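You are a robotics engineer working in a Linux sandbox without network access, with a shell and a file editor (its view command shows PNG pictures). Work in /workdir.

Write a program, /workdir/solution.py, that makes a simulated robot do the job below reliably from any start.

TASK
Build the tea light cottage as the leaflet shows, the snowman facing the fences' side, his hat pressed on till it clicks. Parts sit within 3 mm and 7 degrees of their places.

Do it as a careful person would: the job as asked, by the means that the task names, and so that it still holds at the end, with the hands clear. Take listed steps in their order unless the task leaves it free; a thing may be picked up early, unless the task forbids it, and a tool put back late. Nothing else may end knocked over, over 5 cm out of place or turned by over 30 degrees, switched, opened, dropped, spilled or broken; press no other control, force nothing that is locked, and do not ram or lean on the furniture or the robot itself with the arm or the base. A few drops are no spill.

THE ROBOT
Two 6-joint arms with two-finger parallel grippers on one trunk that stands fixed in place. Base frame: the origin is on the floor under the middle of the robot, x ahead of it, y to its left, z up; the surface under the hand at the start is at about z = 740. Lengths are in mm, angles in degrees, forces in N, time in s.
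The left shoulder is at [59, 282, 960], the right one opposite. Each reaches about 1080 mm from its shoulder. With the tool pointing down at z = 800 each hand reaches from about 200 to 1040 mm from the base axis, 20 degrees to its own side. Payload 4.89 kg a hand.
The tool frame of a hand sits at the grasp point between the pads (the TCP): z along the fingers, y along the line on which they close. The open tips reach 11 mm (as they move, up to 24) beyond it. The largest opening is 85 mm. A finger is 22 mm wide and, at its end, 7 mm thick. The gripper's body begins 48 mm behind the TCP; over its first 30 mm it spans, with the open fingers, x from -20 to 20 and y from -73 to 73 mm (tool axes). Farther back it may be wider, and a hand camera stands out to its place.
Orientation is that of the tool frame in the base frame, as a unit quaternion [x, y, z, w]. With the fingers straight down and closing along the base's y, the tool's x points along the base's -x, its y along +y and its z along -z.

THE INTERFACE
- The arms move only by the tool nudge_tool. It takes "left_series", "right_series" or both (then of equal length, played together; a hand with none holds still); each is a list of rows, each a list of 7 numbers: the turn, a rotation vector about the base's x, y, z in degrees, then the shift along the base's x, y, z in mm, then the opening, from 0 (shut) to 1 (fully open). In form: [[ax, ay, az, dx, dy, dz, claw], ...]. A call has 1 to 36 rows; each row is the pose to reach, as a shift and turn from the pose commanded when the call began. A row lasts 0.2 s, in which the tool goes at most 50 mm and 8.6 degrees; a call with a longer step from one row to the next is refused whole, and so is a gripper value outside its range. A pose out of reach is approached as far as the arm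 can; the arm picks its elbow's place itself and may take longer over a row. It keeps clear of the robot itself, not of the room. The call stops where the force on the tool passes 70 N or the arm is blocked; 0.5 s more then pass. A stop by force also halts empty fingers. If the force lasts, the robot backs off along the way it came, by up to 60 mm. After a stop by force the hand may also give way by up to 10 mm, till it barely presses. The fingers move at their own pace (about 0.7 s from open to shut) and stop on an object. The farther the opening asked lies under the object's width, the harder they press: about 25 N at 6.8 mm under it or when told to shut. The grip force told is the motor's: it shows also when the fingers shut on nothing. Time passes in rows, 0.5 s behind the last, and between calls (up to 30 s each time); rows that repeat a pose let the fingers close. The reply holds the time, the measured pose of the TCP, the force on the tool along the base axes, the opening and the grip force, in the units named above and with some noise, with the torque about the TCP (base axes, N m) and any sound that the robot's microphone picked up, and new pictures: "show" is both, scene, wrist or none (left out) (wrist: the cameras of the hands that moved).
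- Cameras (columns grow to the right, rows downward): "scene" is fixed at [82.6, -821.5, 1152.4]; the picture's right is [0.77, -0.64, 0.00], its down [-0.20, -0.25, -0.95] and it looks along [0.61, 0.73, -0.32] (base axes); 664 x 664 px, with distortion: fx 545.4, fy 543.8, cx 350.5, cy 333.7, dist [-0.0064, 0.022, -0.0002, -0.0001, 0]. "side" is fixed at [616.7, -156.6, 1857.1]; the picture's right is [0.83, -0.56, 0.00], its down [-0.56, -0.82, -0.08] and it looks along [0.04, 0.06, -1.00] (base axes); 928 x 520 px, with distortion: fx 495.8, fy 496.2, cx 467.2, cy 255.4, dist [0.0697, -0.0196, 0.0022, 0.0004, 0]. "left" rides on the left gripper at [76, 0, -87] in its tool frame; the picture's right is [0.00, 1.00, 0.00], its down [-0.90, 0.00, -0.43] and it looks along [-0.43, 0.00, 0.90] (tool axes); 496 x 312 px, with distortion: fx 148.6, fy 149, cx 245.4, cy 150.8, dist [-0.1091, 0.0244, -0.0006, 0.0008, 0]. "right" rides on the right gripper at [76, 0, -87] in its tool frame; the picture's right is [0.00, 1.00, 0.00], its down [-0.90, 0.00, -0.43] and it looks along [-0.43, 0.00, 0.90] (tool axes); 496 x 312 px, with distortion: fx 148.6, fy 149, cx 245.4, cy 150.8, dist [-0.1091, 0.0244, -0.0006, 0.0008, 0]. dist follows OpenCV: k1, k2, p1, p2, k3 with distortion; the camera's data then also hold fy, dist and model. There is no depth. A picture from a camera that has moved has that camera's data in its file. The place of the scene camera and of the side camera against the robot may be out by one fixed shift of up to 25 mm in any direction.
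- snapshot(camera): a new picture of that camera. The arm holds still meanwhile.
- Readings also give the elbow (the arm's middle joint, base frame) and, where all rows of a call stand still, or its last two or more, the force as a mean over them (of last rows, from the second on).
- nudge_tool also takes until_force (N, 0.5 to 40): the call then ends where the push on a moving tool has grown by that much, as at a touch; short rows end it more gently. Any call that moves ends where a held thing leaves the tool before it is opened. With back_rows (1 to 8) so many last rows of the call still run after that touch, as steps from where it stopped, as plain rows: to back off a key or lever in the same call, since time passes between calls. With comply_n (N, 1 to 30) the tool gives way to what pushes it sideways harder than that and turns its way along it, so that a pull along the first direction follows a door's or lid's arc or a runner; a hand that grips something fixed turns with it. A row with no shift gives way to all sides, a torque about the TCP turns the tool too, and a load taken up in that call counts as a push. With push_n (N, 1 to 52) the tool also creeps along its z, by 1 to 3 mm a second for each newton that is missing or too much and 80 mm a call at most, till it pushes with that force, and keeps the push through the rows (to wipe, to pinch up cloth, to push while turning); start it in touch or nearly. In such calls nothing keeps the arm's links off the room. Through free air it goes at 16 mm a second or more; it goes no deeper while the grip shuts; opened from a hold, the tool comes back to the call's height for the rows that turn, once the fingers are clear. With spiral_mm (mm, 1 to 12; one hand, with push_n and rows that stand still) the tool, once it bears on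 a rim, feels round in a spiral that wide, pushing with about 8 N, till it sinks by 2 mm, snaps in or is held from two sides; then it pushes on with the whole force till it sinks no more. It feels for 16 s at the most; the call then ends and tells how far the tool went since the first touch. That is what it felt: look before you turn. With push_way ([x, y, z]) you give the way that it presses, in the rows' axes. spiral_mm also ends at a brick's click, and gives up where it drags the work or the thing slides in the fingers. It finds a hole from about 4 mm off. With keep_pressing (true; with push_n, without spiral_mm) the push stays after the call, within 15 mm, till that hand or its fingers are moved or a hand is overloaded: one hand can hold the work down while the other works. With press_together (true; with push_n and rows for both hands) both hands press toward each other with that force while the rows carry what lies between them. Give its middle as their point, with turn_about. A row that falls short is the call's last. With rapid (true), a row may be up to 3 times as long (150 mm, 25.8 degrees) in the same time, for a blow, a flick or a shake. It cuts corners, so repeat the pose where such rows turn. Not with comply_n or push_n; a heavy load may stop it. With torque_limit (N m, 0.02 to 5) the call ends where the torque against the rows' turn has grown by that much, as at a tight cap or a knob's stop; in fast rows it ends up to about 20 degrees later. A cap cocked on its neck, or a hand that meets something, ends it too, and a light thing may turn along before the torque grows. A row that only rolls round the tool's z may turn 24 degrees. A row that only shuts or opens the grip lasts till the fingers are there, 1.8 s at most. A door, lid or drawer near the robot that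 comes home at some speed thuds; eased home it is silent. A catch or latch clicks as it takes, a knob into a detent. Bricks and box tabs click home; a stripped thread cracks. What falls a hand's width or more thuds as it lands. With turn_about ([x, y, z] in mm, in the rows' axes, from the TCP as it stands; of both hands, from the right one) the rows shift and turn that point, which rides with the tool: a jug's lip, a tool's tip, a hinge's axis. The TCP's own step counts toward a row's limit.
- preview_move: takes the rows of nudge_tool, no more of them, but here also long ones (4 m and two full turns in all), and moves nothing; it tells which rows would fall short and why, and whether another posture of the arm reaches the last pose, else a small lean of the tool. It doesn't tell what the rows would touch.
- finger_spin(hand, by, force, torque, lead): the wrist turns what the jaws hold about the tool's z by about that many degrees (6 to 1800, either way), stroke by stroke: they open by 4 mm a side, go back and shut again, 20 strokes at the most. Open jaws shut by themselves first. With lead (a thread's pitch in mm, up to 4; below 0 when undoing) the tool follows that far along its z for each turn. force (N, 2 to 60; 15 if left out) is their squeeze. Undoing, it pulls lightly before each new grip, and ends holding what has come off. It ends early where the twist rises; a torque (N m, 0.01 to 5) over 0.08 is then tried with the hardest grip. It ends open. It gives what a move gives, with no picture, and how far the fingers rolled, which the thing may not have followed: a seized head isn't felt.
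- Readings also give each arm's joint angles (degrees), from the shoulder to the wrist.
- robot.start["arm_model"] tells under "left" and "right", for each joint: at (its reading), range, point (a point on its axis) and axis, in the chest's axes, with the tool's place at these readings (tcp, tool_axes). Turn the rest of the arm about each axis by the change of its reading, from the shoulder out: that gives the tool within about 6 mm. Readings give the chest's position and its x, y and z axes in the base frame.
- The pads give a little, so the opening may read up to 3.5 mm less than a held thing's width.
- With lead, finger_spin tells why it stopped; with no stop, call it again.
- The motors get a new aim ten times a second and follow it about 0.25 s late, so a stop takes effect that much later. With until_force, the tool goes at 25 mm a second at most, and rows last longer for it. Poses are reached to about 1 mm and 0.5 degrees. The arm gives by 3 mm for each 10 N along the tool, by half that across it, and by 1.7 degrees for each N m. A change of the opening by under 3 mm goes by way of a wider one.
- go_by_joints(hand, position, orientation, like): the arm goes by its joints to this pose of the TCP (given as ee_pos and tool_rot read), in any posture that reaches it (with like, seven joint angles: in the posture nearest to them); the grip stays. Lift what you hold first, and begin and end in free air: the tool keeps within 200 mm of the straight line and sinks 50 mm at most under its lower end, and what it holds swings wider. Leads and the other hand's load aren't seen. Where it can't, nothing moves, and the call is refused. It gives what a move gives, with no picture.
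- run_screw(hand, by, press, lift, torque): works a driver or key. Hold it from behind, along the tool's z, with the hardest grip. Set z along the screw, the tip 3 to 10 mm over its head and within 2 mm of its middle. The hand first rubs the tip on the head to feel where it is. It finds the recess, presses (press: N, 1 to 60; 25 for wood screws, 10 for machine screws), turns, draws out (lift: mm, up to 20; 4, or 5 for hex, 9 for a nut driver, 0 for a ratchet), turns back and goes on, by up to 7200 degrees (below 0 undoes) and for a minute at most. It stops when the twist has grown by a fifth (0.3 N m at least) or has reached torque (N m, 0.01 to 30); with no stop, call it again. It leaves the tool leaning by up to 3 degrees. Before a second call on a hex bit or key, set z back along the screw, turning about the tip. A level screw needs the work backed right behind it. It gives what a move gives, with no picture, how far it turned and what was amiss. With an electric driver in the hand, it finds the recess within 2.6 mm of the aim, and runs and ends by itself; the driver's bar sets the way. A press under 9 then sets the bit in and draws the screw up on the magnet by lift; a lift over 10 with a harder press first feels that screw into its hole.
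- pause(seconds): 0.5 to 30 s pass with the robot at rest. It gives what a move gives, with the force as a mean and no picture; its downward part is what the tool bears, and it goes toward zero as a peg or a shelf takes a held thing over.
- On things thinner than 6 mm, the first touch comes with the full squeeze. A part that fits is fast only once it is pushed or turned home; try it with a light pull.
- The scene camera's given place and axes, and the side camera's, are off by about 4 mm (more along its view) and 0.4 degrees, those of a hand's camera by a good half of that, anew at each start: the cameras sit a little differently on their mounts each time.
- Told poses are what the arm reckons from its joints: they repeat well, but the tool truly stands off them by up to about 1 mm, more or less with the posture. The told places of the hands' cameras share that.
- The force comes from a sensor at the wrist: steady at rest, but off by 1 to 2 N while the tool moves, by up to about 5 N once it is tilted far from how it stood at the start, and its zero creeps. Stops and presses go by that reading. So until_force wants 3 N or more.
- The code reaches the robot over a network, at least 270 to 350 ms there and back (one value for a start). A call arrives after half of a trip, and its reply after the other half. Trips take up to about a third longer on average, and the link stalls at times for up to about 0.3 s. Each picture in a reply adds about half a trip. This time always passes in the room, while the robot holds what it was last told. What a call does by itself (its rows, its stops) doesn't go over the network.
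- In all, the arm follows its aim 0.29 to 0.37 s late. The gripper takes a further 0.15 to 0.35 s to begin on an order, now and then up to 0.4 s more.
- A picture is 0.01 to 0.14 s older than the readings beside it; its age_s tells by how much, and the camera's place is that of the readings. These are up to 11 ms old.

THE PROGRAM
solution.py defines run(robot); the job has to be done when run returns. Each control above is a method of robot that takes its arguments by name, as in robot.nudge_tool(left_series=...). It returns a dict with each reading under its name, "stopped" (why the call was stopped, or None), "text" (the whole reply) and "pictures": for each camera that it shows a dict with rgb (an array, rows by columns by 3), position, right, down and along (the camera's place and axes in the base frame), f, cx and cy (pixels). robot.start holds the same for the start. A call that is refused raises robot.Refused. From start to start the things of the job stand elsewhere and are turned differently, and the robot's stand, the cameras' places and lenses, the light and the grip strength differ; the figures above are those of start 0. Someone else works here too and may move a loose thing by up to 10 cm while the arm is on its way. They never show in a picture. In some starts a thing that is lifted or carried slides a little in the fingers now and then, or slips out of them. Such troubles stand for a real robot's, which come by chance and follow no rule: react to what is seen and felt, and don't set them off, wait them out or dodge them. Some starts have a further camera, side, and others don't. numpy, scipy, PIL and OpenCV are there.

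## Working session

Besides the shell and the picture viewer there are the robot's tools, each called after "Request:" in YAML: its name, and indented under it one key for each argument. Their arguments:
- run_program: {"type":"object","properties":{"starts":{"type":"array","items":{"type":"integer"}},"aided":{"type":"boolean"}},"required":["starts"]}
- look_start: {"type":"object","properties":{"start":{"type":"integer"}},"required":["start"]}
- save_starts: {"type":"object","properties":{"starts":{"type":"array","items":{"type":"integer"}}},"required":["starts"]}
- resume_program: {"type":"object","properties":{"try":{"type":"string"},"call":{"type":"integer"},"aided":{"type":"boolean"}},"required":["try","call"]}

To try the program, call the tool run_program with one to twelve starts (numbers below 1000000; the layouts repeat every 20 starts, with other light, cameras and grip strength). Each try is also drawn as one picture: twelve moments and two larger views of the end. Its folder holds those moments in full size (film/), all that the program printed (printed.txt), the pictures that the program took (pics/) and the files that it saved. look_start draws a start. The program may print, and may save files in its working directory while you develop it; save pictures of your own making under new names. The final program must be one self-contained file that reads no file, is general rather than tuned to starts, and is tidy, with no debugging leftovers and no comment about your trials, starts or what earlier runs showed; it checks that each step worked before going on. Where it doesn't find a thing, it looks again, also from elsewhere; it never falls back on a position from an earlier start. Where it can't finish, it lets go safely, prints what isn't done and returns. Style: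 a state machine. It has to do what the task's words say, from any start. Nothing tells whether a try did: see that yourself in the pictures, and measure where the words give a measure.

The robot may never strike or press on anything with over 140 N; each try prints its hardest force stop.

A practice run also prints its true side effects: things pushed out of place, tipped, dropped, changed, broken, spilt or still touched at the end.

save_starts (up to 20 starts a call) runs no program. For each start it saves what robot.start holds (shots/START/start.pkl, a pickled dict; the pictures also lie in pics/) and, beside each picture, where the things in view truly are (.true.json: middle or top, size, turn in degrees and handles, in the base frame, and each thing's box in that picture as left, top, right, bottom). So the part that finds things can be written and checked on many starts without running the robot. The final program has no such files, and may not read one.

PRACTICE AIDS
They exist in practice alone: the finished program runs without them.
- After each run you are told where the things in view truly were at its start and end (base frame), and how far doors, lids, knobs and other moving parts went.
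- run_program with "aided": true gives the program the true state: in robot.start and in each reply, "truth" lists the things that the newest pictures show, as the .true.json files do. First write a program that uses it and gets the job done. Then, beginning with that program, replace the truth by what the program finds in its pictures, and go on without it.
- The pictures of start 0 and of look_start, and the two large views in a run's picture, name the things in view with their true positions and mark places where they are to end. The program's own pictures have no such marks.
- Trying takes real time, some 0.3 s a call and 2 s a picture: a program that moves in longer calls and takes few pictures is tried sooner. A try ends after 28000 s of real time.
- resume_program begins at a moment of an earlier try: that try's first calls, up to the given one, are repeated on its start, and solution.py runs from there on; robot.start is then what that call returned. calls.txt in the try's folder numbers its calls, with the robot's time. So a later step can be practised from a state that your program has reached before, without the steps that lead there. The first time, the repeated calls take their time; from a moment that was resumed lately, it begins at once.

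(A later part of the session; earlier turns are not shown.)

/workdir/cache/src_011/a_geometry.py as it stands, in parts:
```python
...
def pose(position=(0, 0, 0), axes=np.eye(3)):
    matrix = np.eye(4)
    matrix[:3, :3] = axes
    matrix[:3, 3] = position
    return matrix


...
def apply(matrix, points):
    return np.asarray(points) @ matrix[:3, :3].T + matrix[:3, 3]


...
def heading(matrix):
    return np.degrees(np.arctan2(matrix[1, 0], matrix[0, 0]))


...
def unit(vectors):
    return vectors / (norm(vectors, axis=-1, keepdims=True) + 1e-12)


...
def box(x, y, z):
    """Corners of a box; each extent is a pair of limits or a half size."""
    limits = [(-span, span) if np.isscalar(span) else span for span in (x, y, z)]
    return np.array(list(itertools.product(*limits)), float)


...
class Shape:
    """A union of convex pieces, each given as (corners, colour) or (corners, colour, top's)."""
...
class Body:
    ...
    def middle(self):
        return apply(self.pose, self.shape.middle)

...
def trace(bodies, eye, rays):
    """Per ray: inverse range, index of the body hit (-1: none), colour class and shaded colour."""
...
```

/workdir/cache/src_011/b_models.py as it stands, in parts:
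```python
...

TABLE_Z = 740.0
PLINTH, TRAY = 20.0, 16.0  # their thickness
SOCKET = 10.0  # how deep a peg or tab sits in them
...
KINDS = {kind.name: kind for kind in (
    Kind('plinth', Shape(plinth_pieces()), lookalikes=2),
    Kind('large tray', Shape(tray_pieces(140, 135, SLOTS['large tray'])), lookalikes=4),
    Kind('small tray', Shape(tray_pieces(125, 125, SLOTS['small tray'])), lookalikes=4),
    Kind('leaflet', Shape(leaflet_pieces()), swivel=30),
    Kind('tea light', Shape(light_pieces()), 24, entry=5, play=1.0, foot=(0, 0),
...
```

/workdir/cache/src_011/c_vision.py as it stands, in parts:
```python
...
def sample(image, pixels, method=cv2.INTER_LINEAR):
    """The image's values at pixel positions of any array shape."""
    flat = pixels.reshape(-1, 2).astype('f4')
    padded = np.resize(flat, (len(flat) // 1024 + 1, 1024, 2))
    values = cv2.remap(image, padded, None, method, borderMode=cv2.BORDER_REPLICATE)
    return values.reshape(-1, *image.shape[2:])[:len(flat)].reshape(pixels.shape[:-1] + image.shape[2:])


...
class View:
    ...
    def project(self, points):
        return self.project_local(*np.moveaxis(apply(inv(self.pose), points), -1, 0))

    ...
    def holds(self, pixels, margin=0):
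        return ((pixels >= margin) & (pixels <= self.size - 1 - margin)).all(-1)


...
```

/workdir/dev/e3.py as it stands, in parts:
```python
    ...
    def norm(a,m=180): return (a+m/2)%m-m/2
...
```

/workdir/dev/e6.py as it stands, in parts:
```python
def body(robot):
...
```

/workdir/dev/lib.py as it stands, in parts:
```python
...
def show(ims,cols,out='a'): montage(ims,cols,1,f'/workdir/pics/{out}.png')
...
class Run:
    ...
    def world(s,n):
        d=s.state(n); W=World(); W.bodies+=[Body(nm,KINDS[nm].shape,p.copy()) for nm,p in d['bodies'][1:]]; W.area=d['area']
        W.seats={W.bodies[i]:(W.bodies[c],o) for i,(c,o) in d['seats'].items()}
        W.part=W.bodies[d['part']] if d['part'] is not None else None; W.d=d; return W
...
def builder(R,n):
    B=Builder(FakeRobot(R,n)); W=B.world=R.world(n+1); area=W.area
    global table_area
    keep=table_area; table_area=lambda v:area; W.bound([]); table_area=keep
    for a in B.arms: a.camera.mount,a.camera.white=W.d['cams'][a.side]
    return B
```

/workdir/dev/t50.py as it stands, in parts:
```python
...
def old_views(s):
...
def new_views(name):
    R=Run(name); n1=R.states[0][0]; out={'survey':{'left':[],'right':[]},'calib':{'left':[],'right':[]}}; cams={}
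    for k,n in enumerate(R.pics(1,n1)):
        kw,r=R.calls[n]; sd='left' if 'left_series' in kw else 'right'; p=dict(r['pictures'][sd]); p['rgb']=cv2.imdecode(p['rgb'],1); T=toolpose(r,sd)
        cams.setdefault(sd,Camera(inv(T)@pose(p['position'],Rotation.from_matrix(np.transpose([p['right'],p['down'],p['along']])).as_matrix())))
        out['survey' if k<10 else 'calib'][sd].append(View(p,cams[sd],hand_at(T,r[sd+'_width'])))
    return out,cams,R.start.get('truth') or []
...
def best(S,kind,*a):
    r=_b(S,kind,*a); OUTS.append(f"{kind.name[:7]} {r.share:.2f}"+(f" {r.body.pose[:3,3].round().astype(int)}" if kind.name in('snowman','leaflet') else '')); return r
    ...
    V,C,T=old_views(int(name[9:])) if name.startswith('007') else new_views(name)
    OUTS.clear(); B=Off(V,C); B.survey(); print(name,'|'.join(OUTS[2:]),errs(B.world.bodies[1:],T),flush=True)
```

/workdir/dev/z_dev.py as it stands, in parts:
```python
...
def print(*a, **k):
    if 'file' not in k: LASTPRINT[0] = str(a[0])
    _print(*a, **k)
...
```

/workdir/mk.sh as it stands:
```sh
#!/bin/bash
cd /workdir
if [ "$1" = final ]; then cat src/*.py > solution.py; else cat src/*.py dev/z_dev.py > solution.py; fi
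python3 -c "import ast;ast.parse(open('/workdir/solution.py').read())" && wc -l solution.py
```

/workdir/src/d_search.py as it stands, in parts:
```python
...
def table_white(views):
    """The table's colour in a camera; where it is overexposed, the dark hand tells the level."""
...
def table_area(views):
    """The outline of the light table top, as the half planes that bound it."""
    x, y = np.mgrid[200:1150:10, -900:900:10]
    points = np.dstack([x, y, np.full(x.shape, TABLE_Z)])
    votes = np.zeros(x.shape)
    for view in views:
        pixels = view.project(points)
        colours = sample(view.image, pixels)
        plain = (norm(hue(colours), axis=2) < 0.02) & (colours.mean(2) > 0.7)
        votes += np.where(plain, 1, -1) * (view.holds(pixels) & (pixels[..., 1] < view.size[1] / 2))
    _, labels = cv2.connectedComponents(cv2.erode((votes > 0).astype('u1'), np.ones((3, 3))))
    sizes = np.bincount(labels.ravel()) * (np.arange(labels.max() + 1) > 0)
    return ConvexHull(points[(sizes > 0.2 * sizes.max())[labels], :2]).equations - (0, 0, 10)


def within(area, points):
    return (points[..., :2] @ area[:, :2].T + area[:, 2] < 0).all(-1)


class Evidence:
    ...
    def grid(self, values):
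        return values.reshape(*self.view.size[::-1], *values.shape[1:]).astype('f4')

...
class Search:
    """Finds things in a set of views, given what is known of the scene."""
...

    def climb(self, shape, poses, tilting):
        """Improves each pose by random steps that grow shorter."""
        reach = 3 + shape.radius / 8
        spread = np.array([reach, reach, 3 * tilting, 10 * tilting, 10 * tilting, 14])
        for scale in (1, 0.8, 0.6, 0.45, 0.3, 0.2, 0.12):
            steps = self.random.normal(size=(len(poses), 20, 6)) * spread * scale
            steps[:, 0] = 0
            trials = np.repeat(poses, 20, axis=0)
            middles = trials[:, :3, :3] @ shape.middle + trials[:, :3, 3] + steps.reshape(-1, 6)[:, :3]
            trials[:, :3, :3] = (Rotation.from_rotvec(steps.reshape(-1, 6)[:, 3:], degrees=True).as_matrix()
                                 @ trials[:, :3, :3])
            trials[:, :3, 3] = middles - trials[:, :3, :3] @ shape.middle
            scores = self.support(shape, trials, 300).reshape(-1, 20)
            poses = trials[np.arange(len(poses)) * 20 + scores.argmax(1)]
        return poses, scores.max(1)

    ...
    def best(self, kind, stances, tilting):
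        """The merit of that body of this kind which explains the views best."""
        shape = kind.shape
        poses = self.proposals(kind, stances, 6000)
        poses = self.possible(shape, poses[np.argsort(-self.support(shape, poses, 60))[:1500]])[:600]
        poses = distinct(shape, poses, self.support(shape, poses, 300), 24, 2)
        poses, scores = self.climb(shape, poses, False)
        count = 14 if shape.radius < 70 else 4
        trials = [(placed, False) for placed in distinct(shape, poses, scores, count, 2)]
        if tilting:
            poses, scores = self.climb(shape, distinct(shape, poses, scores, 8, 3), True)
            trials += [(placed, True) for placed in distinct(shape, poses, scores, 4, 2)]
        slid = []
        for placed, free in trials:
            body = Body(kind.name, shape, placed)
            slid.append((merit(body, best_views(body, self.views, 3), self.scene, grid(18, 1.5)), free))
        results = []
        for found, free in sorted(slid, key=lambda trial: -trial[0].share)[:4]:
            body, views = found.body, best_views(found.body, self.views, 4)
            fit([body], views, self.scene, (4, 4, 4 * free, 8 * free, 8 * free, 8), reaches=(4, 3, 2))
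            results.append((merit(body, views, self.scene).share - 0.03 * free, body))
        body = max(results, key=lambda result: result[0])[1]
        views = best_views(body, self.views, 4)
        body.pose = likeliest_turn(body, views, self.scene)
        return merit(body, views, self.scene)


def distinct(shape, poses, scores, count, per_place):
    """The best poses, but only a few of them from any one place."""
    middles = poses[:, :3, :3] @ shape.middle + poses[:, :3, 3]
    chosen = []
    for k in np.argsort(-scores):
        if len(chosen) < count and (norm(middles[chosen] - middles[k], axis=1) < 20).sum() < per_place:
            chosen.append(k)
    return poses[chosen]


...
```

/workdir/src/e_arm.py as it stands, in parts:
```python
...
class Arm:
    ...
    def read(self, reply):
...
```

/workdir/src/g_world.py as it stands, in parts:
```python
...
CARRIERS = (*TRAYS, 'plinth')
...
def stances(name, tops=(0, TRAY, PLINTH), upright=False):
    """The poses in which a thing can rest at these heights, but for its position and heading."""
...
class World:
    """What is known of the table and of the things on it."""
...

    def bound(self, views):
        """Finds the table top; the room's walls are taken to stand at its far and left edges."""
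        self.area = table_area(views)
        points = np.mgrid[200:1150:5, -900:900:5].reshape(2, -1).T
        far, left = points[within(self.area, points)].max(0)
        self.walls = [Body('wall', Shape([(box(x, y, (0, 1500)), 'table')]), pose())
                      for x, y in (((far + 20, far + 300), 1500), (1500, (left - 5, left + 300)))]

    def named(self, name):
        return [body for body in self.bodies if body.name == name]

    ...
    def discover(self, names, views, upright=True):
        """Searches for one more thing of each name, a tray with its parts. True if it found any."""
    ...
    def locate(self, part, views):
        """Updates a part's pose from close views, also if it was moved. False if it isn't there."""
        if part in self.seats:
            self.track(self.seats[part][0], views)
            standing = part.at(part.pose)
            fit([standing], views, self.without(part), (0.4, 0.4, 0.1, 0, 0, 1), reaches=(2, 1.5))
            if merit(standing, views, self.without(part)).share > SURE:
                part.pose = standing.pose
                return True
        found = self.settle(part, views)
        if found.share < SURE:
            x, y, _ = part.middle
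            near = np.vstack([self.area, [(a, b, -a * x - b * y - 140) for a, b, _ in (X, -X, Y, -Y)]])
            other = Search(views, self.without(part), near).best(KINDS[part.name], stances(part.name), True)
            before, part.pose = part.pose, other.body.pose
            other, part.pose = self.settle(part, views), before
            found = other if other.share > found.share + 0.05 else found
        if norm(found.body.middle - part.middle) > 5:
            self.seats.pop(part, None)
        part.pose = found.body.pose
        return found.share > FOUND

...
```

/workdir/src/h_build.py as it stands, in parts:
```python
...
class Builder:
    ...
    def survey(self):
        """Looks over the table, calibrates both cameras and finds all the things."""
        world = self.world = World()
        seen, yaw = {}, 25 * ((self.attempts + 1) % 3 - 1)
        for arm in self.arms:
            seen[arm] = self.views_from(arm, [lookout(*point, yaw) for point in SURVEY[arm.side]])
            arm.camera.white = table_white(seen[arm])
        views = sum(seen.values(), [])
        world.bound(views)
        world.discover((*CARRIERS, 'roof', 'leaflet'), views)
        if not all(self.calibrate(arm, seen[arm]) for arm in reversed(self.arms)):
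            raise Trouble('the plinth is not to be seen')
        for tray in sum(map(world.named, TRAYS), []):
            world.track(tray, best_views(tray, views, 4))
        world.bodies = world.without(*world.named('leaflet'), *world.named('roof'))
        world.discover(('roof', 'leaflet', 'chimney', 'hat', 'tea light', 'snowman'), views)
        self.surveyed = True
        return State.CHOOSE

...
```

```bash
cd /workdir; python3 - <<'E'
s=open('src/d_search.py').read()
s=s.replace("""    return ConvexHull(points[(sizes > 0.2 * sizes.max())[labels], :2]).equations - (0, 0, 10)""",
"""    top = points[(sizes > 0.2 * sizes.max())[labels], :2].astype('f4')
    return ConvexHull(cv2.boxPoints(cv2.minAreaRect(top))).equations - (0, 0, 10)""")
s=s.replace("count = 14 if shape.radius < 70 else 4","count = 14 if shape.radius < 70 else 8")
s=s.replace("""    chosen = []
    for k in np.argsort(-scores):
        if len(chosen) < count and (norm(middles[chosen] - middles[k], axis=1) < 20).sum() < per_place:""",
"""    chosen, near = [], max(20, shape.radius / 7)
    for k in np.argsort(-scores):
        if len(chosen) < count and (norm(middles[chosen] - middles[k], axis=1) < near).sum() < per_place:""")
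open('src/d_search.py','w').write(s)
s=open('dev/t50.py').read()
s=s.replace("print(name,'|'.join(OUTS[2:])","pts=np.mgrid[200:1150:5, -900:900:5].reshape(2, -1).T; I=pts[within(B.world.area,pts)]; print(name,I.min(0),I.max(0),np.degrees(np.arctan2(*B.world.area[0,:2])).round()%90,'|'.join(OUTS[2:])")
open('dev/t50.py','w').write(s)
E
export OMP_NUM_THREADS=1 OPENBLAS_NUM_THREADS=1; cd dev; ls -d ../runs/007*| wc -l; (time python3 t50.py 007_start{19,14,0,3,1,2,4,6,7,8} > /tmp/a.txt 2>&1) & python3 t50.py 007_start{9,5,10,11,12,13,15,16,17,18} > /tmp/b.txt 2>&1; wait; cat /tmp/a.txt /tmp/b.txt
```

```text
12
007_start19 [ 345 -605] [985 625] 0.0 plinth 0.07|plinth 0.06|plinth 0.06|roof 0.61|leaflet -0.07 [932 186 740]|leaflet -0.09 [927 150 740]|leaflet -0.08 [931 187 740]|CAL0.83|CAL0.80|roof 0.63|leaflet -0.09 [927 141 740]|leaflet -0.09 [927 135 740]|leaflet -0.08 [969  86 740]|chimney 0.80|hat 0.89|tea lig 0.58|snowman 0.50 [ 511 -322  740] ['chimney [-2.7  0.6  2.1] yaw7 lean52/85']
007_start14 [ 285 -645] [985 565] 0.0 plinth 0.29|plinth 0.29|plinth 0.29|roof 0.70|leaflet 0.11 [779   8 740]|CAL0.64|CAL0.81|roof 0.70|leaflet 0.16 [778   7 740]|chimney 0.91|hat 0.73|tea lig 0.57|snowman 0.50 [ 740 -167  740] []
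007_start0 [ 280 -655] [995 585] 89.0 plinth 0.51|roof 0.71|leaflet 0.13 [871 -91 740]|CAL0.83|CAL0.86|roof 0.71|leaflet 0.24 [872 -88 740]|chimney 0.84|hat 0.87|tea lig 0.59|snowman 0.48 [ 524 -272  740] []
007_start3 [ 345 -495] [975 715] 0.0 plinth 0.74|roof 0.73|leaflet 0.19 [920 115 740]|CAL0.84|CAL0.85|roof 0.73|leaflet 0.25 [924 117 740]|chimney 0.84|hat 0.70|tea lig 0.84|snowman 0.45 [ 771 -424  740] []
007_start1 [ 290 -555] [985 665] 0.0 plinth 0.61|roof 0.45|leaflet 0.24 [868   1 740]|CAL0.78|CAL0.81|roof 0.50|leaflet 0.24 [868   0 740]|chimney 0.80|hat 0.84|tea lig 0.81|snowman 0.76 [586 -49 740] []
007_start2 [ 285 -645] [985 565] 0.0 plinth 0.60|roof 0.59|leaflet 0.19 [835 -26 740]|CAL0.85|CAL0.80|roof 0.59|leaflet 0.21 [837 -23 740]|chimney 0.76|hat 0.89|tea lig 0.86|snowman 0.52 [ 453 -201  740] []
007_start4 [ 280 -645] [985 565] 0.0 plinth 0.67|roof 0.61|leaflet 0.19 [776 -29 740]|CAL0.86|CAL0.82|roof 0.60|leaflet 0.24 [775 -26 740]|chimney 0.87|hat 0.90|tea lig 0.69|snowman 0.66 [390 -90 740] []
007_start6 [ 285 -605] [975 615] 0.0 plinth 0.71|roof 0.72|leaflet 0.25 [824   3 740]|CAL0.83|CAL0.84|roof 0.72|leaflet 0.25 [824   5 740]|chimney 0.91|hat 0.87|tea lig 0.51|snowman 0.56 [ 427 -239  740] []
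Traceback (most recent call last):
  File "/workdir/dev/t50.py", line 40, in <module>
    V,C,T=old_views(int(name[9:])) if name.startswith('007') else new_views(name)
          ~~~~~~~~~^^^^^^^^^^^^^^^
  File "/workdir/dev/t50.py", line 4, in old_views
    L=loadlog(f'007_start{s}'); last={}; out={'survey':{'left':[],'right':[]},'calib':{'left':[],'right':[]}}; cams={}
  File "/workdir/dev/lib.py", line 6, in loadlog
    def loadlog(run): return pickle.load(open(f'/workdir/runs/{run}/log.pkl','rb'))
                                         ~~~~^^^^^^^^^^^^^^^^^^^^^^^^^^^^^^^^^^^^^
FileNotFoundError: [Errno 2] No such file or directory: '/workdir/runs/007_start7/log.pkl'
007_start9 [ 285 -645] [975 575] 0.0 plinth 0.22|plinth 0.22|plinth 0.22|roof 0.65|leaflet 0.14 [780 -36 740]|CAL0.85|CAL0.85|roof 0.65|leaflet 0.23 [776 -35 740]|chimney 0.86|hat 0.88|tea lig 0.58|snowman 0.73 [ 320 -251  741] []
007_start5 [ 285 -605] [965 615] 0.0 plinth 0.69|roof 0.61|leaflet 0.24 [778  78 740]|CAL0.83|CAL0.84|roof 0.60|leaflet 0.22 [781  80 740]|chimney 0.85|hat 0.78|tea lig 0.63|snowman 0.60 [ 370 -146  740] []
Traceback (most recent call last):
  File "/workdir/dev/t50.py", line 40, in <module>
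    V,C,T=old_views(int(name[9:])) if name.startswith('007') else new_views(name)
          ~~~~~~~~~^^^^^^^^^^^^^^^
  File "/workdir/dev/t50.py", line 4, in old_views
    L=loadlog(f'007_start{s}'); last={}; out={'survey':{'left':[],'right':[]},'calib':{'left':[],'right':[]}}; cams={}
  File "/workdir/dev/lib.py", line 6, in loadlog
    def loadlog(run): return pickle.load(open(f'/workdir/runs/{run}/log.pkl','rb'))
                                         ~~~~^^^^^^^^^^^^^^^^^^^^^^^^^^^^^^^^^^^^^
FileNotFoundError: [Errno 2] No such file or directory: '/workdir/runs/007_start10/log.pkl'
real	5m34.199s
user	5m31.767s
sys	0m1.321s
```

```bash
cd /workdir; python3 - <<'E'
s=open('src/d_search.py').read()
s=s.replace("""        slid = []
""","""        slid, shifts = [], grid(18, 1.5) if shape.radius < 70 else grid(90, 3)
""")
s=s.replace("self.scene, grid(18, 1.5)), free))","self.scene, shifts), free))")
s=s.replace("count = 14 if shape.radius < 70 else 8","count = 14 if shape.radius < 70 else 6")
open('src/d_search.py','w').write(s)
E
grep -n "0.002 \* norm" src/*.py
export OMP_NUM_THREADS=1 OPENBLAS_NUM_THREADS=1; cd dev; cat > t53.py <<'E'
from t50 import *
V,C,T=old_views(19)
bodies,cams,area=pickle.load(open('/workdir/cache/s19.pkl','rb'))
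for k,c in C.items(): c.mount,c.white=cams[k]
views=V['survey']['right']+V['survey']['left']
area=table_area(views)
scene=[World().table]+[Body(n,KINDS[n].shape,p) for n,p in bodies if n!='leaflet']
S=Search(views,scene,area)
_m=merit
def m2(b,v,s,sh=np.zeros((1,3))):
    t=time.time(); r=_m(b,v,s,sh); print(b.pose[:3,3],round(heading(b.pose)),'->',r.body.pose[:3,3],round(r.share,2),round(time.time()-t,2)); return r
lib.merit=m2
for i in range(2): S.best(KINDS['leaflet'],stances('leaflet'),False); print()
E
python3 t53.py; ls -d ../runs/007* ../runs/010*
```

```text
src/c_vision.py:254:    k = (share - 0.002 * norm(shifts, axis=1)).argmax()
[921.   102.05 740.  ] -11 -> [921.    72.05 740.  ] -0.17 0.24
[923.21 100.21 740.  ] -14 -> [920.21  79.21 740.  ] -0.2 0.29
[928.78 188.7  740.  ] -15 -> [928.78 188.7  740.  ] -0.13 0.24
[922.98 188.23 740.  ] -12 -> [922.98 188.23 740.  ] -0.17 0.23
[911.84 135.84 740.  ] -6 -> [911.84 135.84 740.  ] -0.08 0.24
[926.23 226.02 740.  ] -14 -> [926.23 226.02 740.  ] -0.27 0.26
[913.45 135.96 740.  ] -6 -> [913.45 135.96 740.  ] -0.09 0.18
[932.32 188.75 740.  ] -14 -> [932.32 188.75 740.  ] -0.17 0.16
[923.82 188.33 740.  ] -10 -> [923.82 188.33 740.  ] -0.2 0.19
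[920.9   67.29 740.  ] -9 -> [920.9   67.29 740.  ] -0.07 0.22
[920.9   67.29 740.  ] -9 -> [920.9   67.29 740.  ] -0.07 0.21

[932.8  112.66 740.  ] -21 -> [932.8  112.66 740.  ] -0.19 0.26
[922.2   87.91 740.  ] -14 -> [949.2   69.91 740.  ] -0.14 0.25
[916.68 127.99 740.  ] -10 -> [916.68 127.99 740.  ] -0.11 0.23
[933.62 185.19 740.  ] -17 -> [933.62 185.19 740.  ] -0.1 0.23
[933.17 233.34 740.  ] -27 -> [933.17 233.34 740.  ] -0.24 0.28
[929.83 264.88 740.  ] -16 -> [929.83 264.88 740.  ] -0.3 0.24
[931.34 179.68 740.  ] -17 -> [931.34 179.68 740.  ] -0.08 0.16
[916.15 127.23 740.  ] -8 -> [916.15 127.23 740.  ] -0.11 0.18
[950.11  64.74 740.  ] -10 -> [950.11  64.74 740.  ] -0.13 0.2
[928.35 111.64 740.  ] -22 -> [928.35 111.64 740.  ] -0.12 0.2
[931.34 179.68 740.  ] -17 -> [931.34 179.68 740.  ] -0.08 0.17

../runs/007_start0
../runs/007_start1
../runs/007_start14
../runs/007_start17
../runs/007_start19
../runs/007_start2
../runs/007_start3
../runs/007_start4
../runs/007_start5
../runs/007_start6
../runs/007_start8
../runs/007_start9
../runs/010_start0
../runs/010_start1
../runs/010_start2
../runs/010_start4
../runs/010_start5
../runs/010_start6
../runs/010_start7
../runs/010_start8
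```

```bash
cd /workdir; grep -h "^   leaflet" runs/01*/dev.txt; python3 - <<'E'
import pickle,glob,numpy as np
for f in sorted(glob.glob('/workdir/cache/big*.pkl')):
    b,c=pickle.load(open(f,'rb'))
    for n,p in b:
        if n=='leaflet': print(f,p[:3,3].round(),np.degrees(np.arctan2(p[1,0],p[0,0])).round(1))
E
grep -l leaflet shots/*/pics/*true.json | head -3
```

```text
   leaflet [871.1 -91.1 740. ] -1 l0 
   leaflet [867.6   1.  740. ] 2 l0 
   leaflet [834.9 -26.2 740. ] 1 l0 
   leaflet [775.7 -28.8 740. ] 2 l0 
   leaflet [778.   78.6 740. ] 0 l0 
   leaflet [823.5   3.2 740. ] 2 l0 
   leaflet [783.6 -39.1 740. ] -0 l0 
   leaflet [821.8  -5.9 740. ] -2 l0 
   leaflet [835.1 -25.8 740. ] 1 l0 
/workdir/cache/big0.pkl [872. -88. 740.] -0.4
/workdir/cache/big1.pkl [869.   1. 740.] 1.5
/workdir/cache/big14.pkl [777.   6. 740.] 1.4
/workdir/cache/big17.pkl [756. 121. 740.] -6.5
/workdir/cache/big19.pkl [914. 136. 740.] -6.6
/workdir/cache/big2.pkl [837. -23. 740.] 1.5
/workdir/cache/big3.pkl [923. 117. 740.] -1.7
/workdir/cache/big4.pkl [777. -26. 740.] 2.1
/workdir/cache/big5.pkl [781.  79. 740.] -0.1
/workdir/cache/big6.pkl [823.   4. 740.] 1.9
/workdir/cache/big8.pkl [825.  -3. 740.] -1.3
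/workdir/cache/big9.pkl [776. -35. 740.] 3.4
```

```bash
cd /workdir; python3 - <<'E'
s=open('src/d_search.py').read()
s=s.replace('''    def climb(self, shape, poses, tilting):
        """Improves each pose by random steps that grow shorter."""
        reach = 3 + shape.radius / 8
        spread = np.array([reach, reach, 3 * tilting, 10 * tilting, 10 * tilting, 14])''','''    def climb(self, kind, poses, tilting):
        """Improves each pose by random steps that grow shorter."""
        shape, reach = kind.shape, 3 + kind.shape.radius / 8
        spread = np.array([reach, reach, 3 * tilting, 10 * tilting, 10 * tilting, kind.swivel / 13])''')
s=s.replace("self.climb(shape, poses, False)","self.climb(kind, poses, False)").replace("self.climb(shape, distinct(","self.climb(kind, distinct(")
open('src/d_search.py','w').write(s)
s=open('src/b_models.py').read()
s=s.replace("swivel=30","swivel=4")
open('src/b_models.py','w').write(s)
E
export OMP_NUM_THREADS=1 OPENBLAS_NUM_THREADS=1; cd dev; python3 t53.py; (time python3 t50.py 007_start{19,14,0,3,1,17} > /tmp/a.txt 2>&1) & python3 t50.py 007_start{9,5,8,2} 010_start{7,4} > /tmp/b.txt 2>&1; wait; cat /tmp/a.txt /tmp/b.txt
```

```text
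[908.24 198.84 740.  ] -2 -> [908.24 198.84 740.  ] -0.27 0.21
[908.35 200.09 740.  ] -3 -> [908.35 200.09 740.  ] -0.27 0.24
[900.16  67.39 740.  ] 1 -> [933.16  55.39 740.  ] -0.11 0.25
[903.04  66.   740.  ] 0 -> [933.04  57.   740.  ] -0.05 0.27
[903.77 132.08 740.  ] -2 -> [918.77 129.08 740.  ] -0.09 0.24
[900.09 142.05 740.  ] 1 -> [927.09 130.05 740.  ] -0.1 0.24
[930.4   58.63 740.  ] 1 -> [930.4   58.63 740.  ] 0.23 0.19
[915.88 124.53 740.  ] 0 -> [915.88 124.53 740.  ] -0.07 0.17
[929.53 140.32 740.  ] 1 -> [929.53 140.32 740.  ] -0.08 0.21
[930.4   58.63 740.  ] 1 -> [930.4   58.63 740.  ] 0.23 0.19
[930.4   58.63 740.  ] 1 -> [930.4   58.63 740.  ] 0.23 0.19

[910.04  81.27 740.  ] -4 -> [931.04  60.27 740.  ] -0.03 0.24
[911.02  80.   740.  ] -4 -> [932.02  59.   740.  ] -0.02 0.24
[908.2  199.54 740.  ] -3 -> [908.2  199.54 740.  ] -0.27 0.22
[908.64 196.44 740.  ] -2 -> [908.64 196.44 740.  ] -0.28 0.22
[903.67 133.65 740.  ] -1 -> [921.67 130.65 740.  ] -0.09 0.22
[895.48 143.35 740.  ] 3 -> [895.48 143.35 740.  ] -0.18 0.23
[930.39  58.62 740.  ] 1 -> [930.39  58.62 740.  ] 0.23 0.18
[930.4   58.63 740.  ] 1 -> [930.4   58.63 740.  ] 0.23 0.18
[925.21 131.64 740.  ] -2 -> [925.21 131.64 740.  ] -0.07 0.16
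[898.48 144.8  740.  ] 2 -> [898.48 144.8  740.  ] -0.18 0.18
[930.4   58.63 740.  ] 1 -> [930.4   58.63 740.  ] 0.23 0.18

007_start19 [ 345 -605] [985 625] 0.0 plinth 0.06|plinth 0.06|plinth 0.07|roof 0.61|leaflet 0.16 [930  60 740]|CAL0.83|CAL0.80|roof 0.63|leaflet 0.23 [930  59 740]|chimney 0.78|hat 0.90|tea lig 0.57|snowman 0.50 [ 511 -322  740] ['chimney [-2.5  0.6  1.7] yaw4 lean47/85']
007_start14 [ 285 -645] [985 565] 0.0 plinth 0.29|plinth 0.29|plinth 0.29|roof 0.70|leaflet 0.11 [779   8 740]|CAL0.64|CAL0.81|roof 0.70|leaflet 0.16 [778   7 740]|chimney -0.56|chimney 0.91|hat 0.74|tea lig 0.57|snowman 0.47 [ 740 -167  740] []
007_start0 [ 280 -655] [995 585] 89.0 plinth 0.52|roof 0.71|leaflet 0.13 [871 -91 740]|CAL0.82|CAL0.86|roof 0.71|leaflet 0.24 [872 -88 740]|chimney 0.84|hat 0.87|tea lig 0.59|snowman 0.48 [ 524 -272  740] []
007_start3 [ 345 -495] [975 715] 0.0 plinth 0.74|roof 0.73|leaflet 0.19 [920 115 740]|CAL0.84|CAL0.85|roof 0.73|leaflet 0.25 [924 117 740]|chimney 0.84|hat 0.74|tea lig 0.84|snowman 0.45 [ 771 -424  740] []
007_start1 [ 290 -555] [985 665] 0.0 plinth 0.62|roof 0.48|leaflet 0.24 [868   1 740]|CAL0.78|CAL0.81|roof 0.50|leaflet 0.24 [868   0 740]|chimney 0.80|hat 0.84|tea lig 0.81|snowman 0.76 [586 -49 740] []
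007_start17 [ 280 -595] [985 615] 0.0 plinth 0.81|roof 0.58|leaflet 0.23 [754 121 740]|CAL0.86|CAL0.82|roof 0.58|leaflet 0.24 [756 120 740]|chimney 0.87|hat 0.89|tea lig 0.62|snowman 0.51 [448  50 740] []
007_start9 [ 285 -645] [975 575] 0.0 plinth 0.22|plinth 0.22|plinth 0.22|roof 0.65|leaflet 0.14 [780 -36 740]|CAL0.86|CAL0.85|roof 0.65|leaflet 0.23 [776 -35 740]|chimney 0.86|hat 0.88|tea lig 0.59|snowman 0.73 [ 320 -251  741] []
007_start5 [ 285 -605] [965 615] 0.0 plinth 0.69|roof 0.61|leaflet 0.24 [778  78 740]|CAL0.84|CAL0.84|roof 0.60|leaflet 0.22 [781  80 740]|chimney 0.85|hat 0.78|tea lig 0.63|snowman 0.60 [ 370 -146  740] []
007_start8 [ 285 -595] [985 615] 0.0 plinth 0.62|roof 0.73|leaflet 0.06 [822  -8 740]|leaflet 0.06 [822  -8 740]|leaflet 0.06 [822  -8 740]|CAL0.79|CAL0.76|roof 0.73|leaflet 0.19 [825  -4 740]|chimney 0.91|hat 0.89|tea lig 0.53|snowman 0.33 [ 436 -442  740] []
007_start2 [ 285 -645] [985 565] 0.0 plinth 0.60|roof 0.59|leaflet 0.19 [835 -26 740]|CAL0.85|CAL0.80|roof 0.59|leaflet 0.21 [837 -23 740]|chimney 0.76|hat 0.89|tea lig 0.86|snowman 0.52 [ 453 -201  740] []
010_start7 [ 285 -655] [985 895] 0.0 plinth 0.60|roof 0.43|leaflet 0.05 [778 -44 740]|leaflet 0.09 [784 -39 740]|leaflet 0.05 [778 -44 740]|CAL0.84|CAL0.81|roof 0.55|leaflet 0.19 [784 -44 740]|chimney 0.90|hat 0.91|tea lig 0.56|snowman 0.59 [ 379 -160  740] []
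010_start4 [ 280 -645] [975 565] 0.0 plinth 0.66|roof 0.60|leaflet 0.21 [776 -29 740]|CAL0.86|CAL0.82|roof 0.60|leaflet 0.24 [775 -26 740]|chimney 0.82|hat 0.91|tea lig 0.68|snowman 0.66 [390 -90 740] ['chimney [0.  0.1 0.5] yaw13 lean0/0']
real	5m6.248s
user	4m58.027s
sys	0m0.825s
```

```bash
cd /workdir/dev; export OMP_NUM_THREADS=1 OPENBLAS_NUM_THREADS=1; cat > t54.py <<'E'
from t50 import *
ims=[]
for name in ('007_start19','007_start3','010_start7','007_start0'):
    V,C,T=old_views(int(name[9:])) if name.startswith('007') else new_views(name)
    for sd in C: C[sd].white=table_white(V['survey'][sd])
    views=V['survey']['right']+V['survey']['left']
    x,y=np.mgrid[1200:200:-2,900:-900:-2]; P=np.dstack([x,y,np.full(x.shape,740.)]); L=[]
    for v in views:
        px=v.project(P); ok=v.holds(px,3)&(px[...,1]<215)&(apply(inv(v.pose),P)[...,2]>50)
        m=(trace([v.hand],v.eye,unit(P-v.eye).reshape(-1,3))[0]==0).reshape(x.shape)
        im=sample(v.image,px); im[~(ok&m)]=np.nan; L.append(im)
    import warnings; warnings.simplefilter('ignore')
    im=(np.nan_to_num(np.nanmedian(L,0))*170).clip(0,255).astype('u1').copy()
    area=table_area(views); pts=np.mgrid[200:1150:5, -900:900:5].reshape(2, -1).T; I=pts[within(area,pts)]
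    n,r=I.min(0)+10
    f=lambda x,y:(int((900-y)/2),int((1200-x)/2))
    cv2.rectangle(im,f(n,r),f(n+700,r+1200),(0,255,255),1); ims.append(im); print(n,r)
show(ims,2)
E
python3 t54.py
```

```text
355 -595
355 -485
295 -645
290 -645
```

View /workdir/pics/a.png

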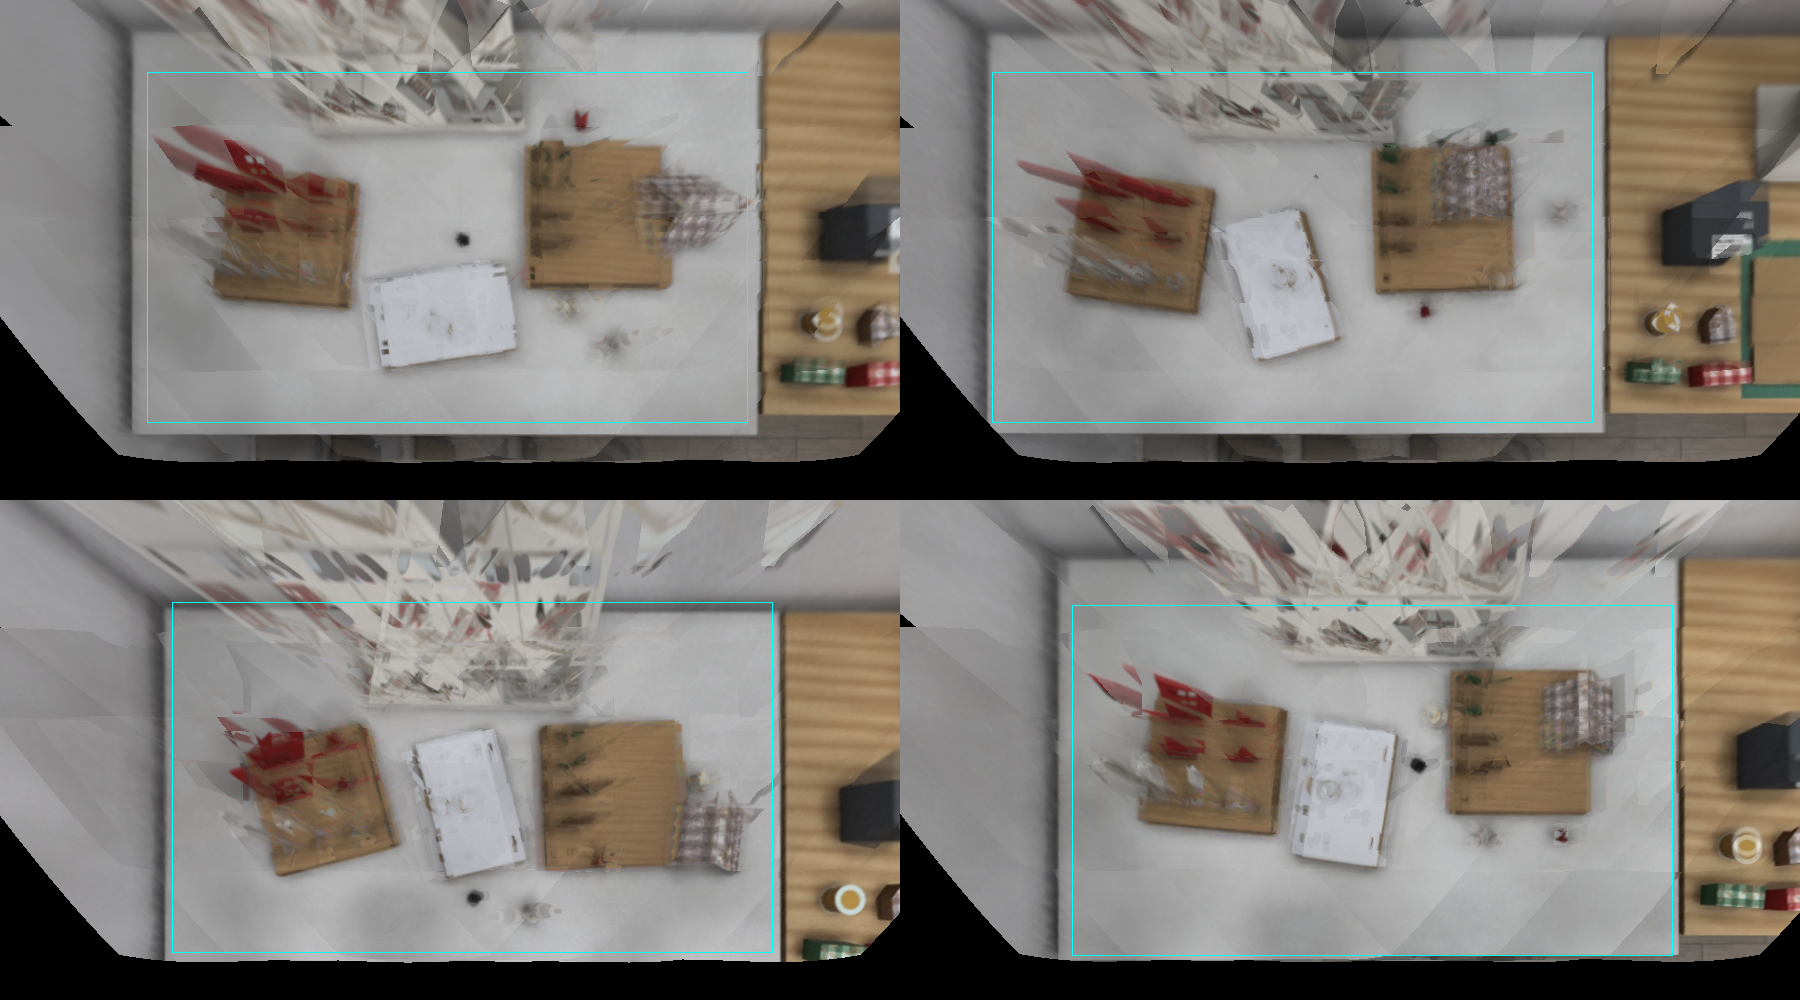

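```bash
cd /workdir; python3 - <<'E'
s=open('src/d_search.py').read()
s=s.replace('''    """The outline of the light table top, as the half planes that bound it."""''','''    """The two opposite corners of the light table top, as far as the views show it."""''')
s=s.replace("""    top = points[(sizes > 0.2 * sizes.max())[labels], :2].astype('f4')
    return ConvexHull(cv2.boxPoints(cv2.minAreaRect(top))).equations - (0, 0, 10)""",
"""    top = points[(sizes > 0.2 * sizes.max())[labels], :2]
    near, right = top.min(0) - 15
    return np.array([(near, right), (top[:, 0].max() + 10, right + TABLE_WIDTH)])""")
s=s.replace("    return (points[..., :2] @ area[:, :2].T + area[:, 2] < 0).all(-1)","    return ((points[..., :2] > area[0]) & (points[..., :2] < area[1])).all(-1)")
open('src/d_search.py','w').write(s)
s=open('src/b_models.py').read()
s=s.replace("TABLE_Z = 740.0\n","TABLE_Z, TABLE_WIDTH = 740.0, 1220.0\n")
open('src/b_models.py','w').write(s)
s=open('src/g_world.py').read()
a=s.index("    def bound(self, views):"); b=s.index("    def named(")
s=s[:a]+'''    def enclose(self):
        """Puts the room's walls behind the leaflet's stand and at the table's left edge."""
        self.area[1, 0] = self.named('leaflet')[0].pose[0, 3] + 195
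        far, left = self.area[1]
        self.walls = [Body('wall', Shape([(box(x, y, (0, 1500)), 'table')]), pose())
                      for x, y in (((far, far + 300), 1500), (1500, (left, left + 300)))]

'''+s[b:]
s=s.replace("""            x, y, _ = part.middle
            near = np.vstack([self.area, [(a, b, -a * x - b * y - 140) for a, b, _ in (X, -X, Y, -Y)]])
""","""            near = np.clip(part.middle[:2] + [[-140], [140]], *self.area)
""")
open('src/g_world.py','w').write(s)
s=open('src/h_build.py').read()
s=s.replace("""        world.bound(views)
        world.discover((*CARRIERS, 'roof', 'leaflet'), views)
""","""        world.area = table_area(views)
        world.discover((*CARRIERS, 'roof', 'leaflet'), views)
        world.enclose()
""")
s=s.replace("""'snowman'), views)
        self.surveyed""","""'snowman'), views)
        world.enclose()
        self.surveyed""")
open('src/h_build.py','w').write(s)
s=open('dev/t50.py').read()
s=s.replace("pts=np.mgrid[200:1150:5, -900:900:5].reshape(2, -1).T; I=pts[within(B.world.area,pts)]; print(name,I.min(0),I.max(0),np.degrees(np.arctan2(*B.world.area[0,:2])).round()%90,","print(name,B.world.area.ravel(),")
open('dev/t50.py','w').write(s)
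s=open('dev/lib.py').read()
s=s.replace("""area=W.area
    global table_area
    keep=table_area; table_area=lambda v:area; W.bound([]); table_area=keep
""","""W.area=W.area if W.area.shape==(2,2) else np.array([[280.,-650],[985,570]]); W.enclose()
""")
open('dev/lib.py','w').write(s)
E
cat dev/y_resume.py
export OMP_NUM_THREADS=1 OPENBLAS_NUM_THREADS=1; cd dev; (time python3 t50.py 007_start{19,14,17} > /tmp/a.txt 2>&1) & python3 t50.py 007_start{3,8} 010_start7 > /tmp/b.txt 2>&1; wait; cat /tmp/a.txt /tmp/b.txt
```

```text
# ======== DEV: rebuild the Builder from a logged moment ========
def restore(robot, run, call):
    L = pickle.load(open(f'/workdir/runs/{run}/log.pkl', 'rb'))
    d = [x for x in L if x[0] == 'state' and x[1] <= call][-1][3]
    start = dict(L[0][3]); start.update({k: v for k, v in robot.start.items() if k != 'pictures'})
    fake = dict(right=(1, 0, 0), down=(0, 1, 0), along=(0, 0, 1), position=(0, 0, 0))
    start['pictures'] = dict(left=fake, right=fake)
    spy = Spy(robot); spy.start = start; spy.n = call
    LOG.append(('start', 0, None, L[0][3]))
    B = Builder(spy); W = B.world; BB.append(B)
    W.bodies += [Body(nm, KINDS[nm].shape, p.copy()) for nm, p in d['bodies'][1:]]
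    area = d['area']; globals()['table_area'], keep = (lambda v: area), table_area; W.bound([]); globals()['table_area'] = keep
    W.seats = {W.bodies[i]: (W.bodies[c], o) for i, (c, o) in d['seats'].items()}
    B.built = [W.bodies[i] for i in d['built']]
    for a in B.arms:
        a.camera.mount, a.camera.white = d['cams'][a.side]
        a.opening = OPEN if a.width > 84 else a.width
        if a.side == d['side']: B.arm = a
    if d['part'] is not None and B.arm.reply[B.arm.side + '_gripper_force'] > 5:
        part, a = W.bodies[d['part']], B.arm
        a.hold(part); a.grip, a.first_grip, a.opening = d['grip'], d['first_grip'], 0
        a.read(start)
        name, offset = STEPS[len(B.built)]
        outward = unit((offset[:3, 3] - STEPS[0][1][:3, 3]) * (1, 1, 0))
        B.move = Move(part, Place(B.plinth, d['offset'], KINDS[name].entry, True, 12 * outward), a, a.grip, a.width, 0)
        B.goal, B.guesses = d['goal'], Guesses(KINDS[name])
    LOG.append(('state', call, 'restore', snapshot_state(B)))
    return B
def experiment(body):
    def run(robot):
        try: body(robot)
        except Exception: say(traceback.format_exc()); print(traceback.format_exc()[-600:])
        finally: pickle.dump(LOG, open('log.pkl', 'wb'))
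    return run
007_start19 [ 335.  -615.  1125.4  605. ] plinth 0.06|plinth 0.06|plinth 0.07|roof 0.61|leaflet 0.16 [930  60 740]|CAL0.83|CAL0.80|roof 0.63|leaflet 0.23 [930  59 740]|chimney 0.91|hat 0.90|tea lig 0.57|snowman 0.49 [ 511 -322  740] []
007_start14 [ 275. -655.  973.  565.] plinth 0.29|plinth 0.29|plinth 0.29|roof 0.70|leaflet 0.11 [779   8 740]|CAL0.64|CAL0.81|roof 0.70|leaflet 0.16 [778   7 740]|chimney 0.91|hat 0.73|tea lig 0.57|snowman 0.50 [ 740 -167  740] []
007_start17 [ 275.   -605.    950.73  615.  ] plinth 0.82|roof 0.58|leaflet 0.23 [754 121 740]|CAL0.86|CAL0.82|roof 0.58|leaflet 0.24 [756 120 740]|chimney 0.87|hat 0.89|tea lig 0.62|snowman 0.51 [448  50 740] []
007_start3 [ 335.   -505.   1118.52  715.  ] plinth 0.74|roof 0.73|leaflet 0.19 [920 115 740]|CAL0.84|CAL0.85|roof 0.73|leaflet 0.25 [924 117 740]|chimney 0.84|hat 0.74|tea lig 0.84|snowman 0.45 [ 771 -424  740] []
007_start8 [ 275.   -605.   1019.71  615.  ] plinth 0.62|roof 0.73|leaflet 0.06 [822  -8 740]|leaflet 0.06 [822  -8 740]|leaflet 0.06 [822  -8 740]|CAL0.78|CAL0.77|roof 0.73|leaflet 0.19 [825  -4 740]|chimney 0.91|hat 0.89|tea lig 0.53|snowman 0.33 [ 436 -442  740] []
010_start7 [ 275.   -665.    979.34  555.  ] plinth 0.60|roof 0.44|leaflet 0.09 [784 -39 740]|leaflet 0.05 [778 -44 740]|leaflet 0.05 [778 -44 740]|CAL0.84|CAL0.81|roof 0.47|leaflet 0.20 [784 -44 740]|chimney 0.90|hat 0.91|tea lig 0.56|snowman 0.59 [ 379 -160  740] ['roof [ 0.  -3.5 -7.4] yaw-1 lean5/7']
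real	3m15.666s
user	2m56.722s
sys	0m1.098s
```

```bash
cd /workdir; python3 - <<'E'
s=open('dev/y_resume.py').read()
a=s.index("    area = d['area']"); b=s.index("    W.seats =")
s=s[:a]+"    W.area = d['area']; W.enclose(); B.surveyed = True\n"+s[b:]
open('dev/y_resume.py','w').write(s)
E
./mk.sh; rm -rf cache/src_014; cp -r src cache/src_014; df -h /workdir | tail -1; du -sh runs
```

```text
2020 solution.py
/dev/vda        252G  2.7G   79G   4% /
1.1G	runs
```

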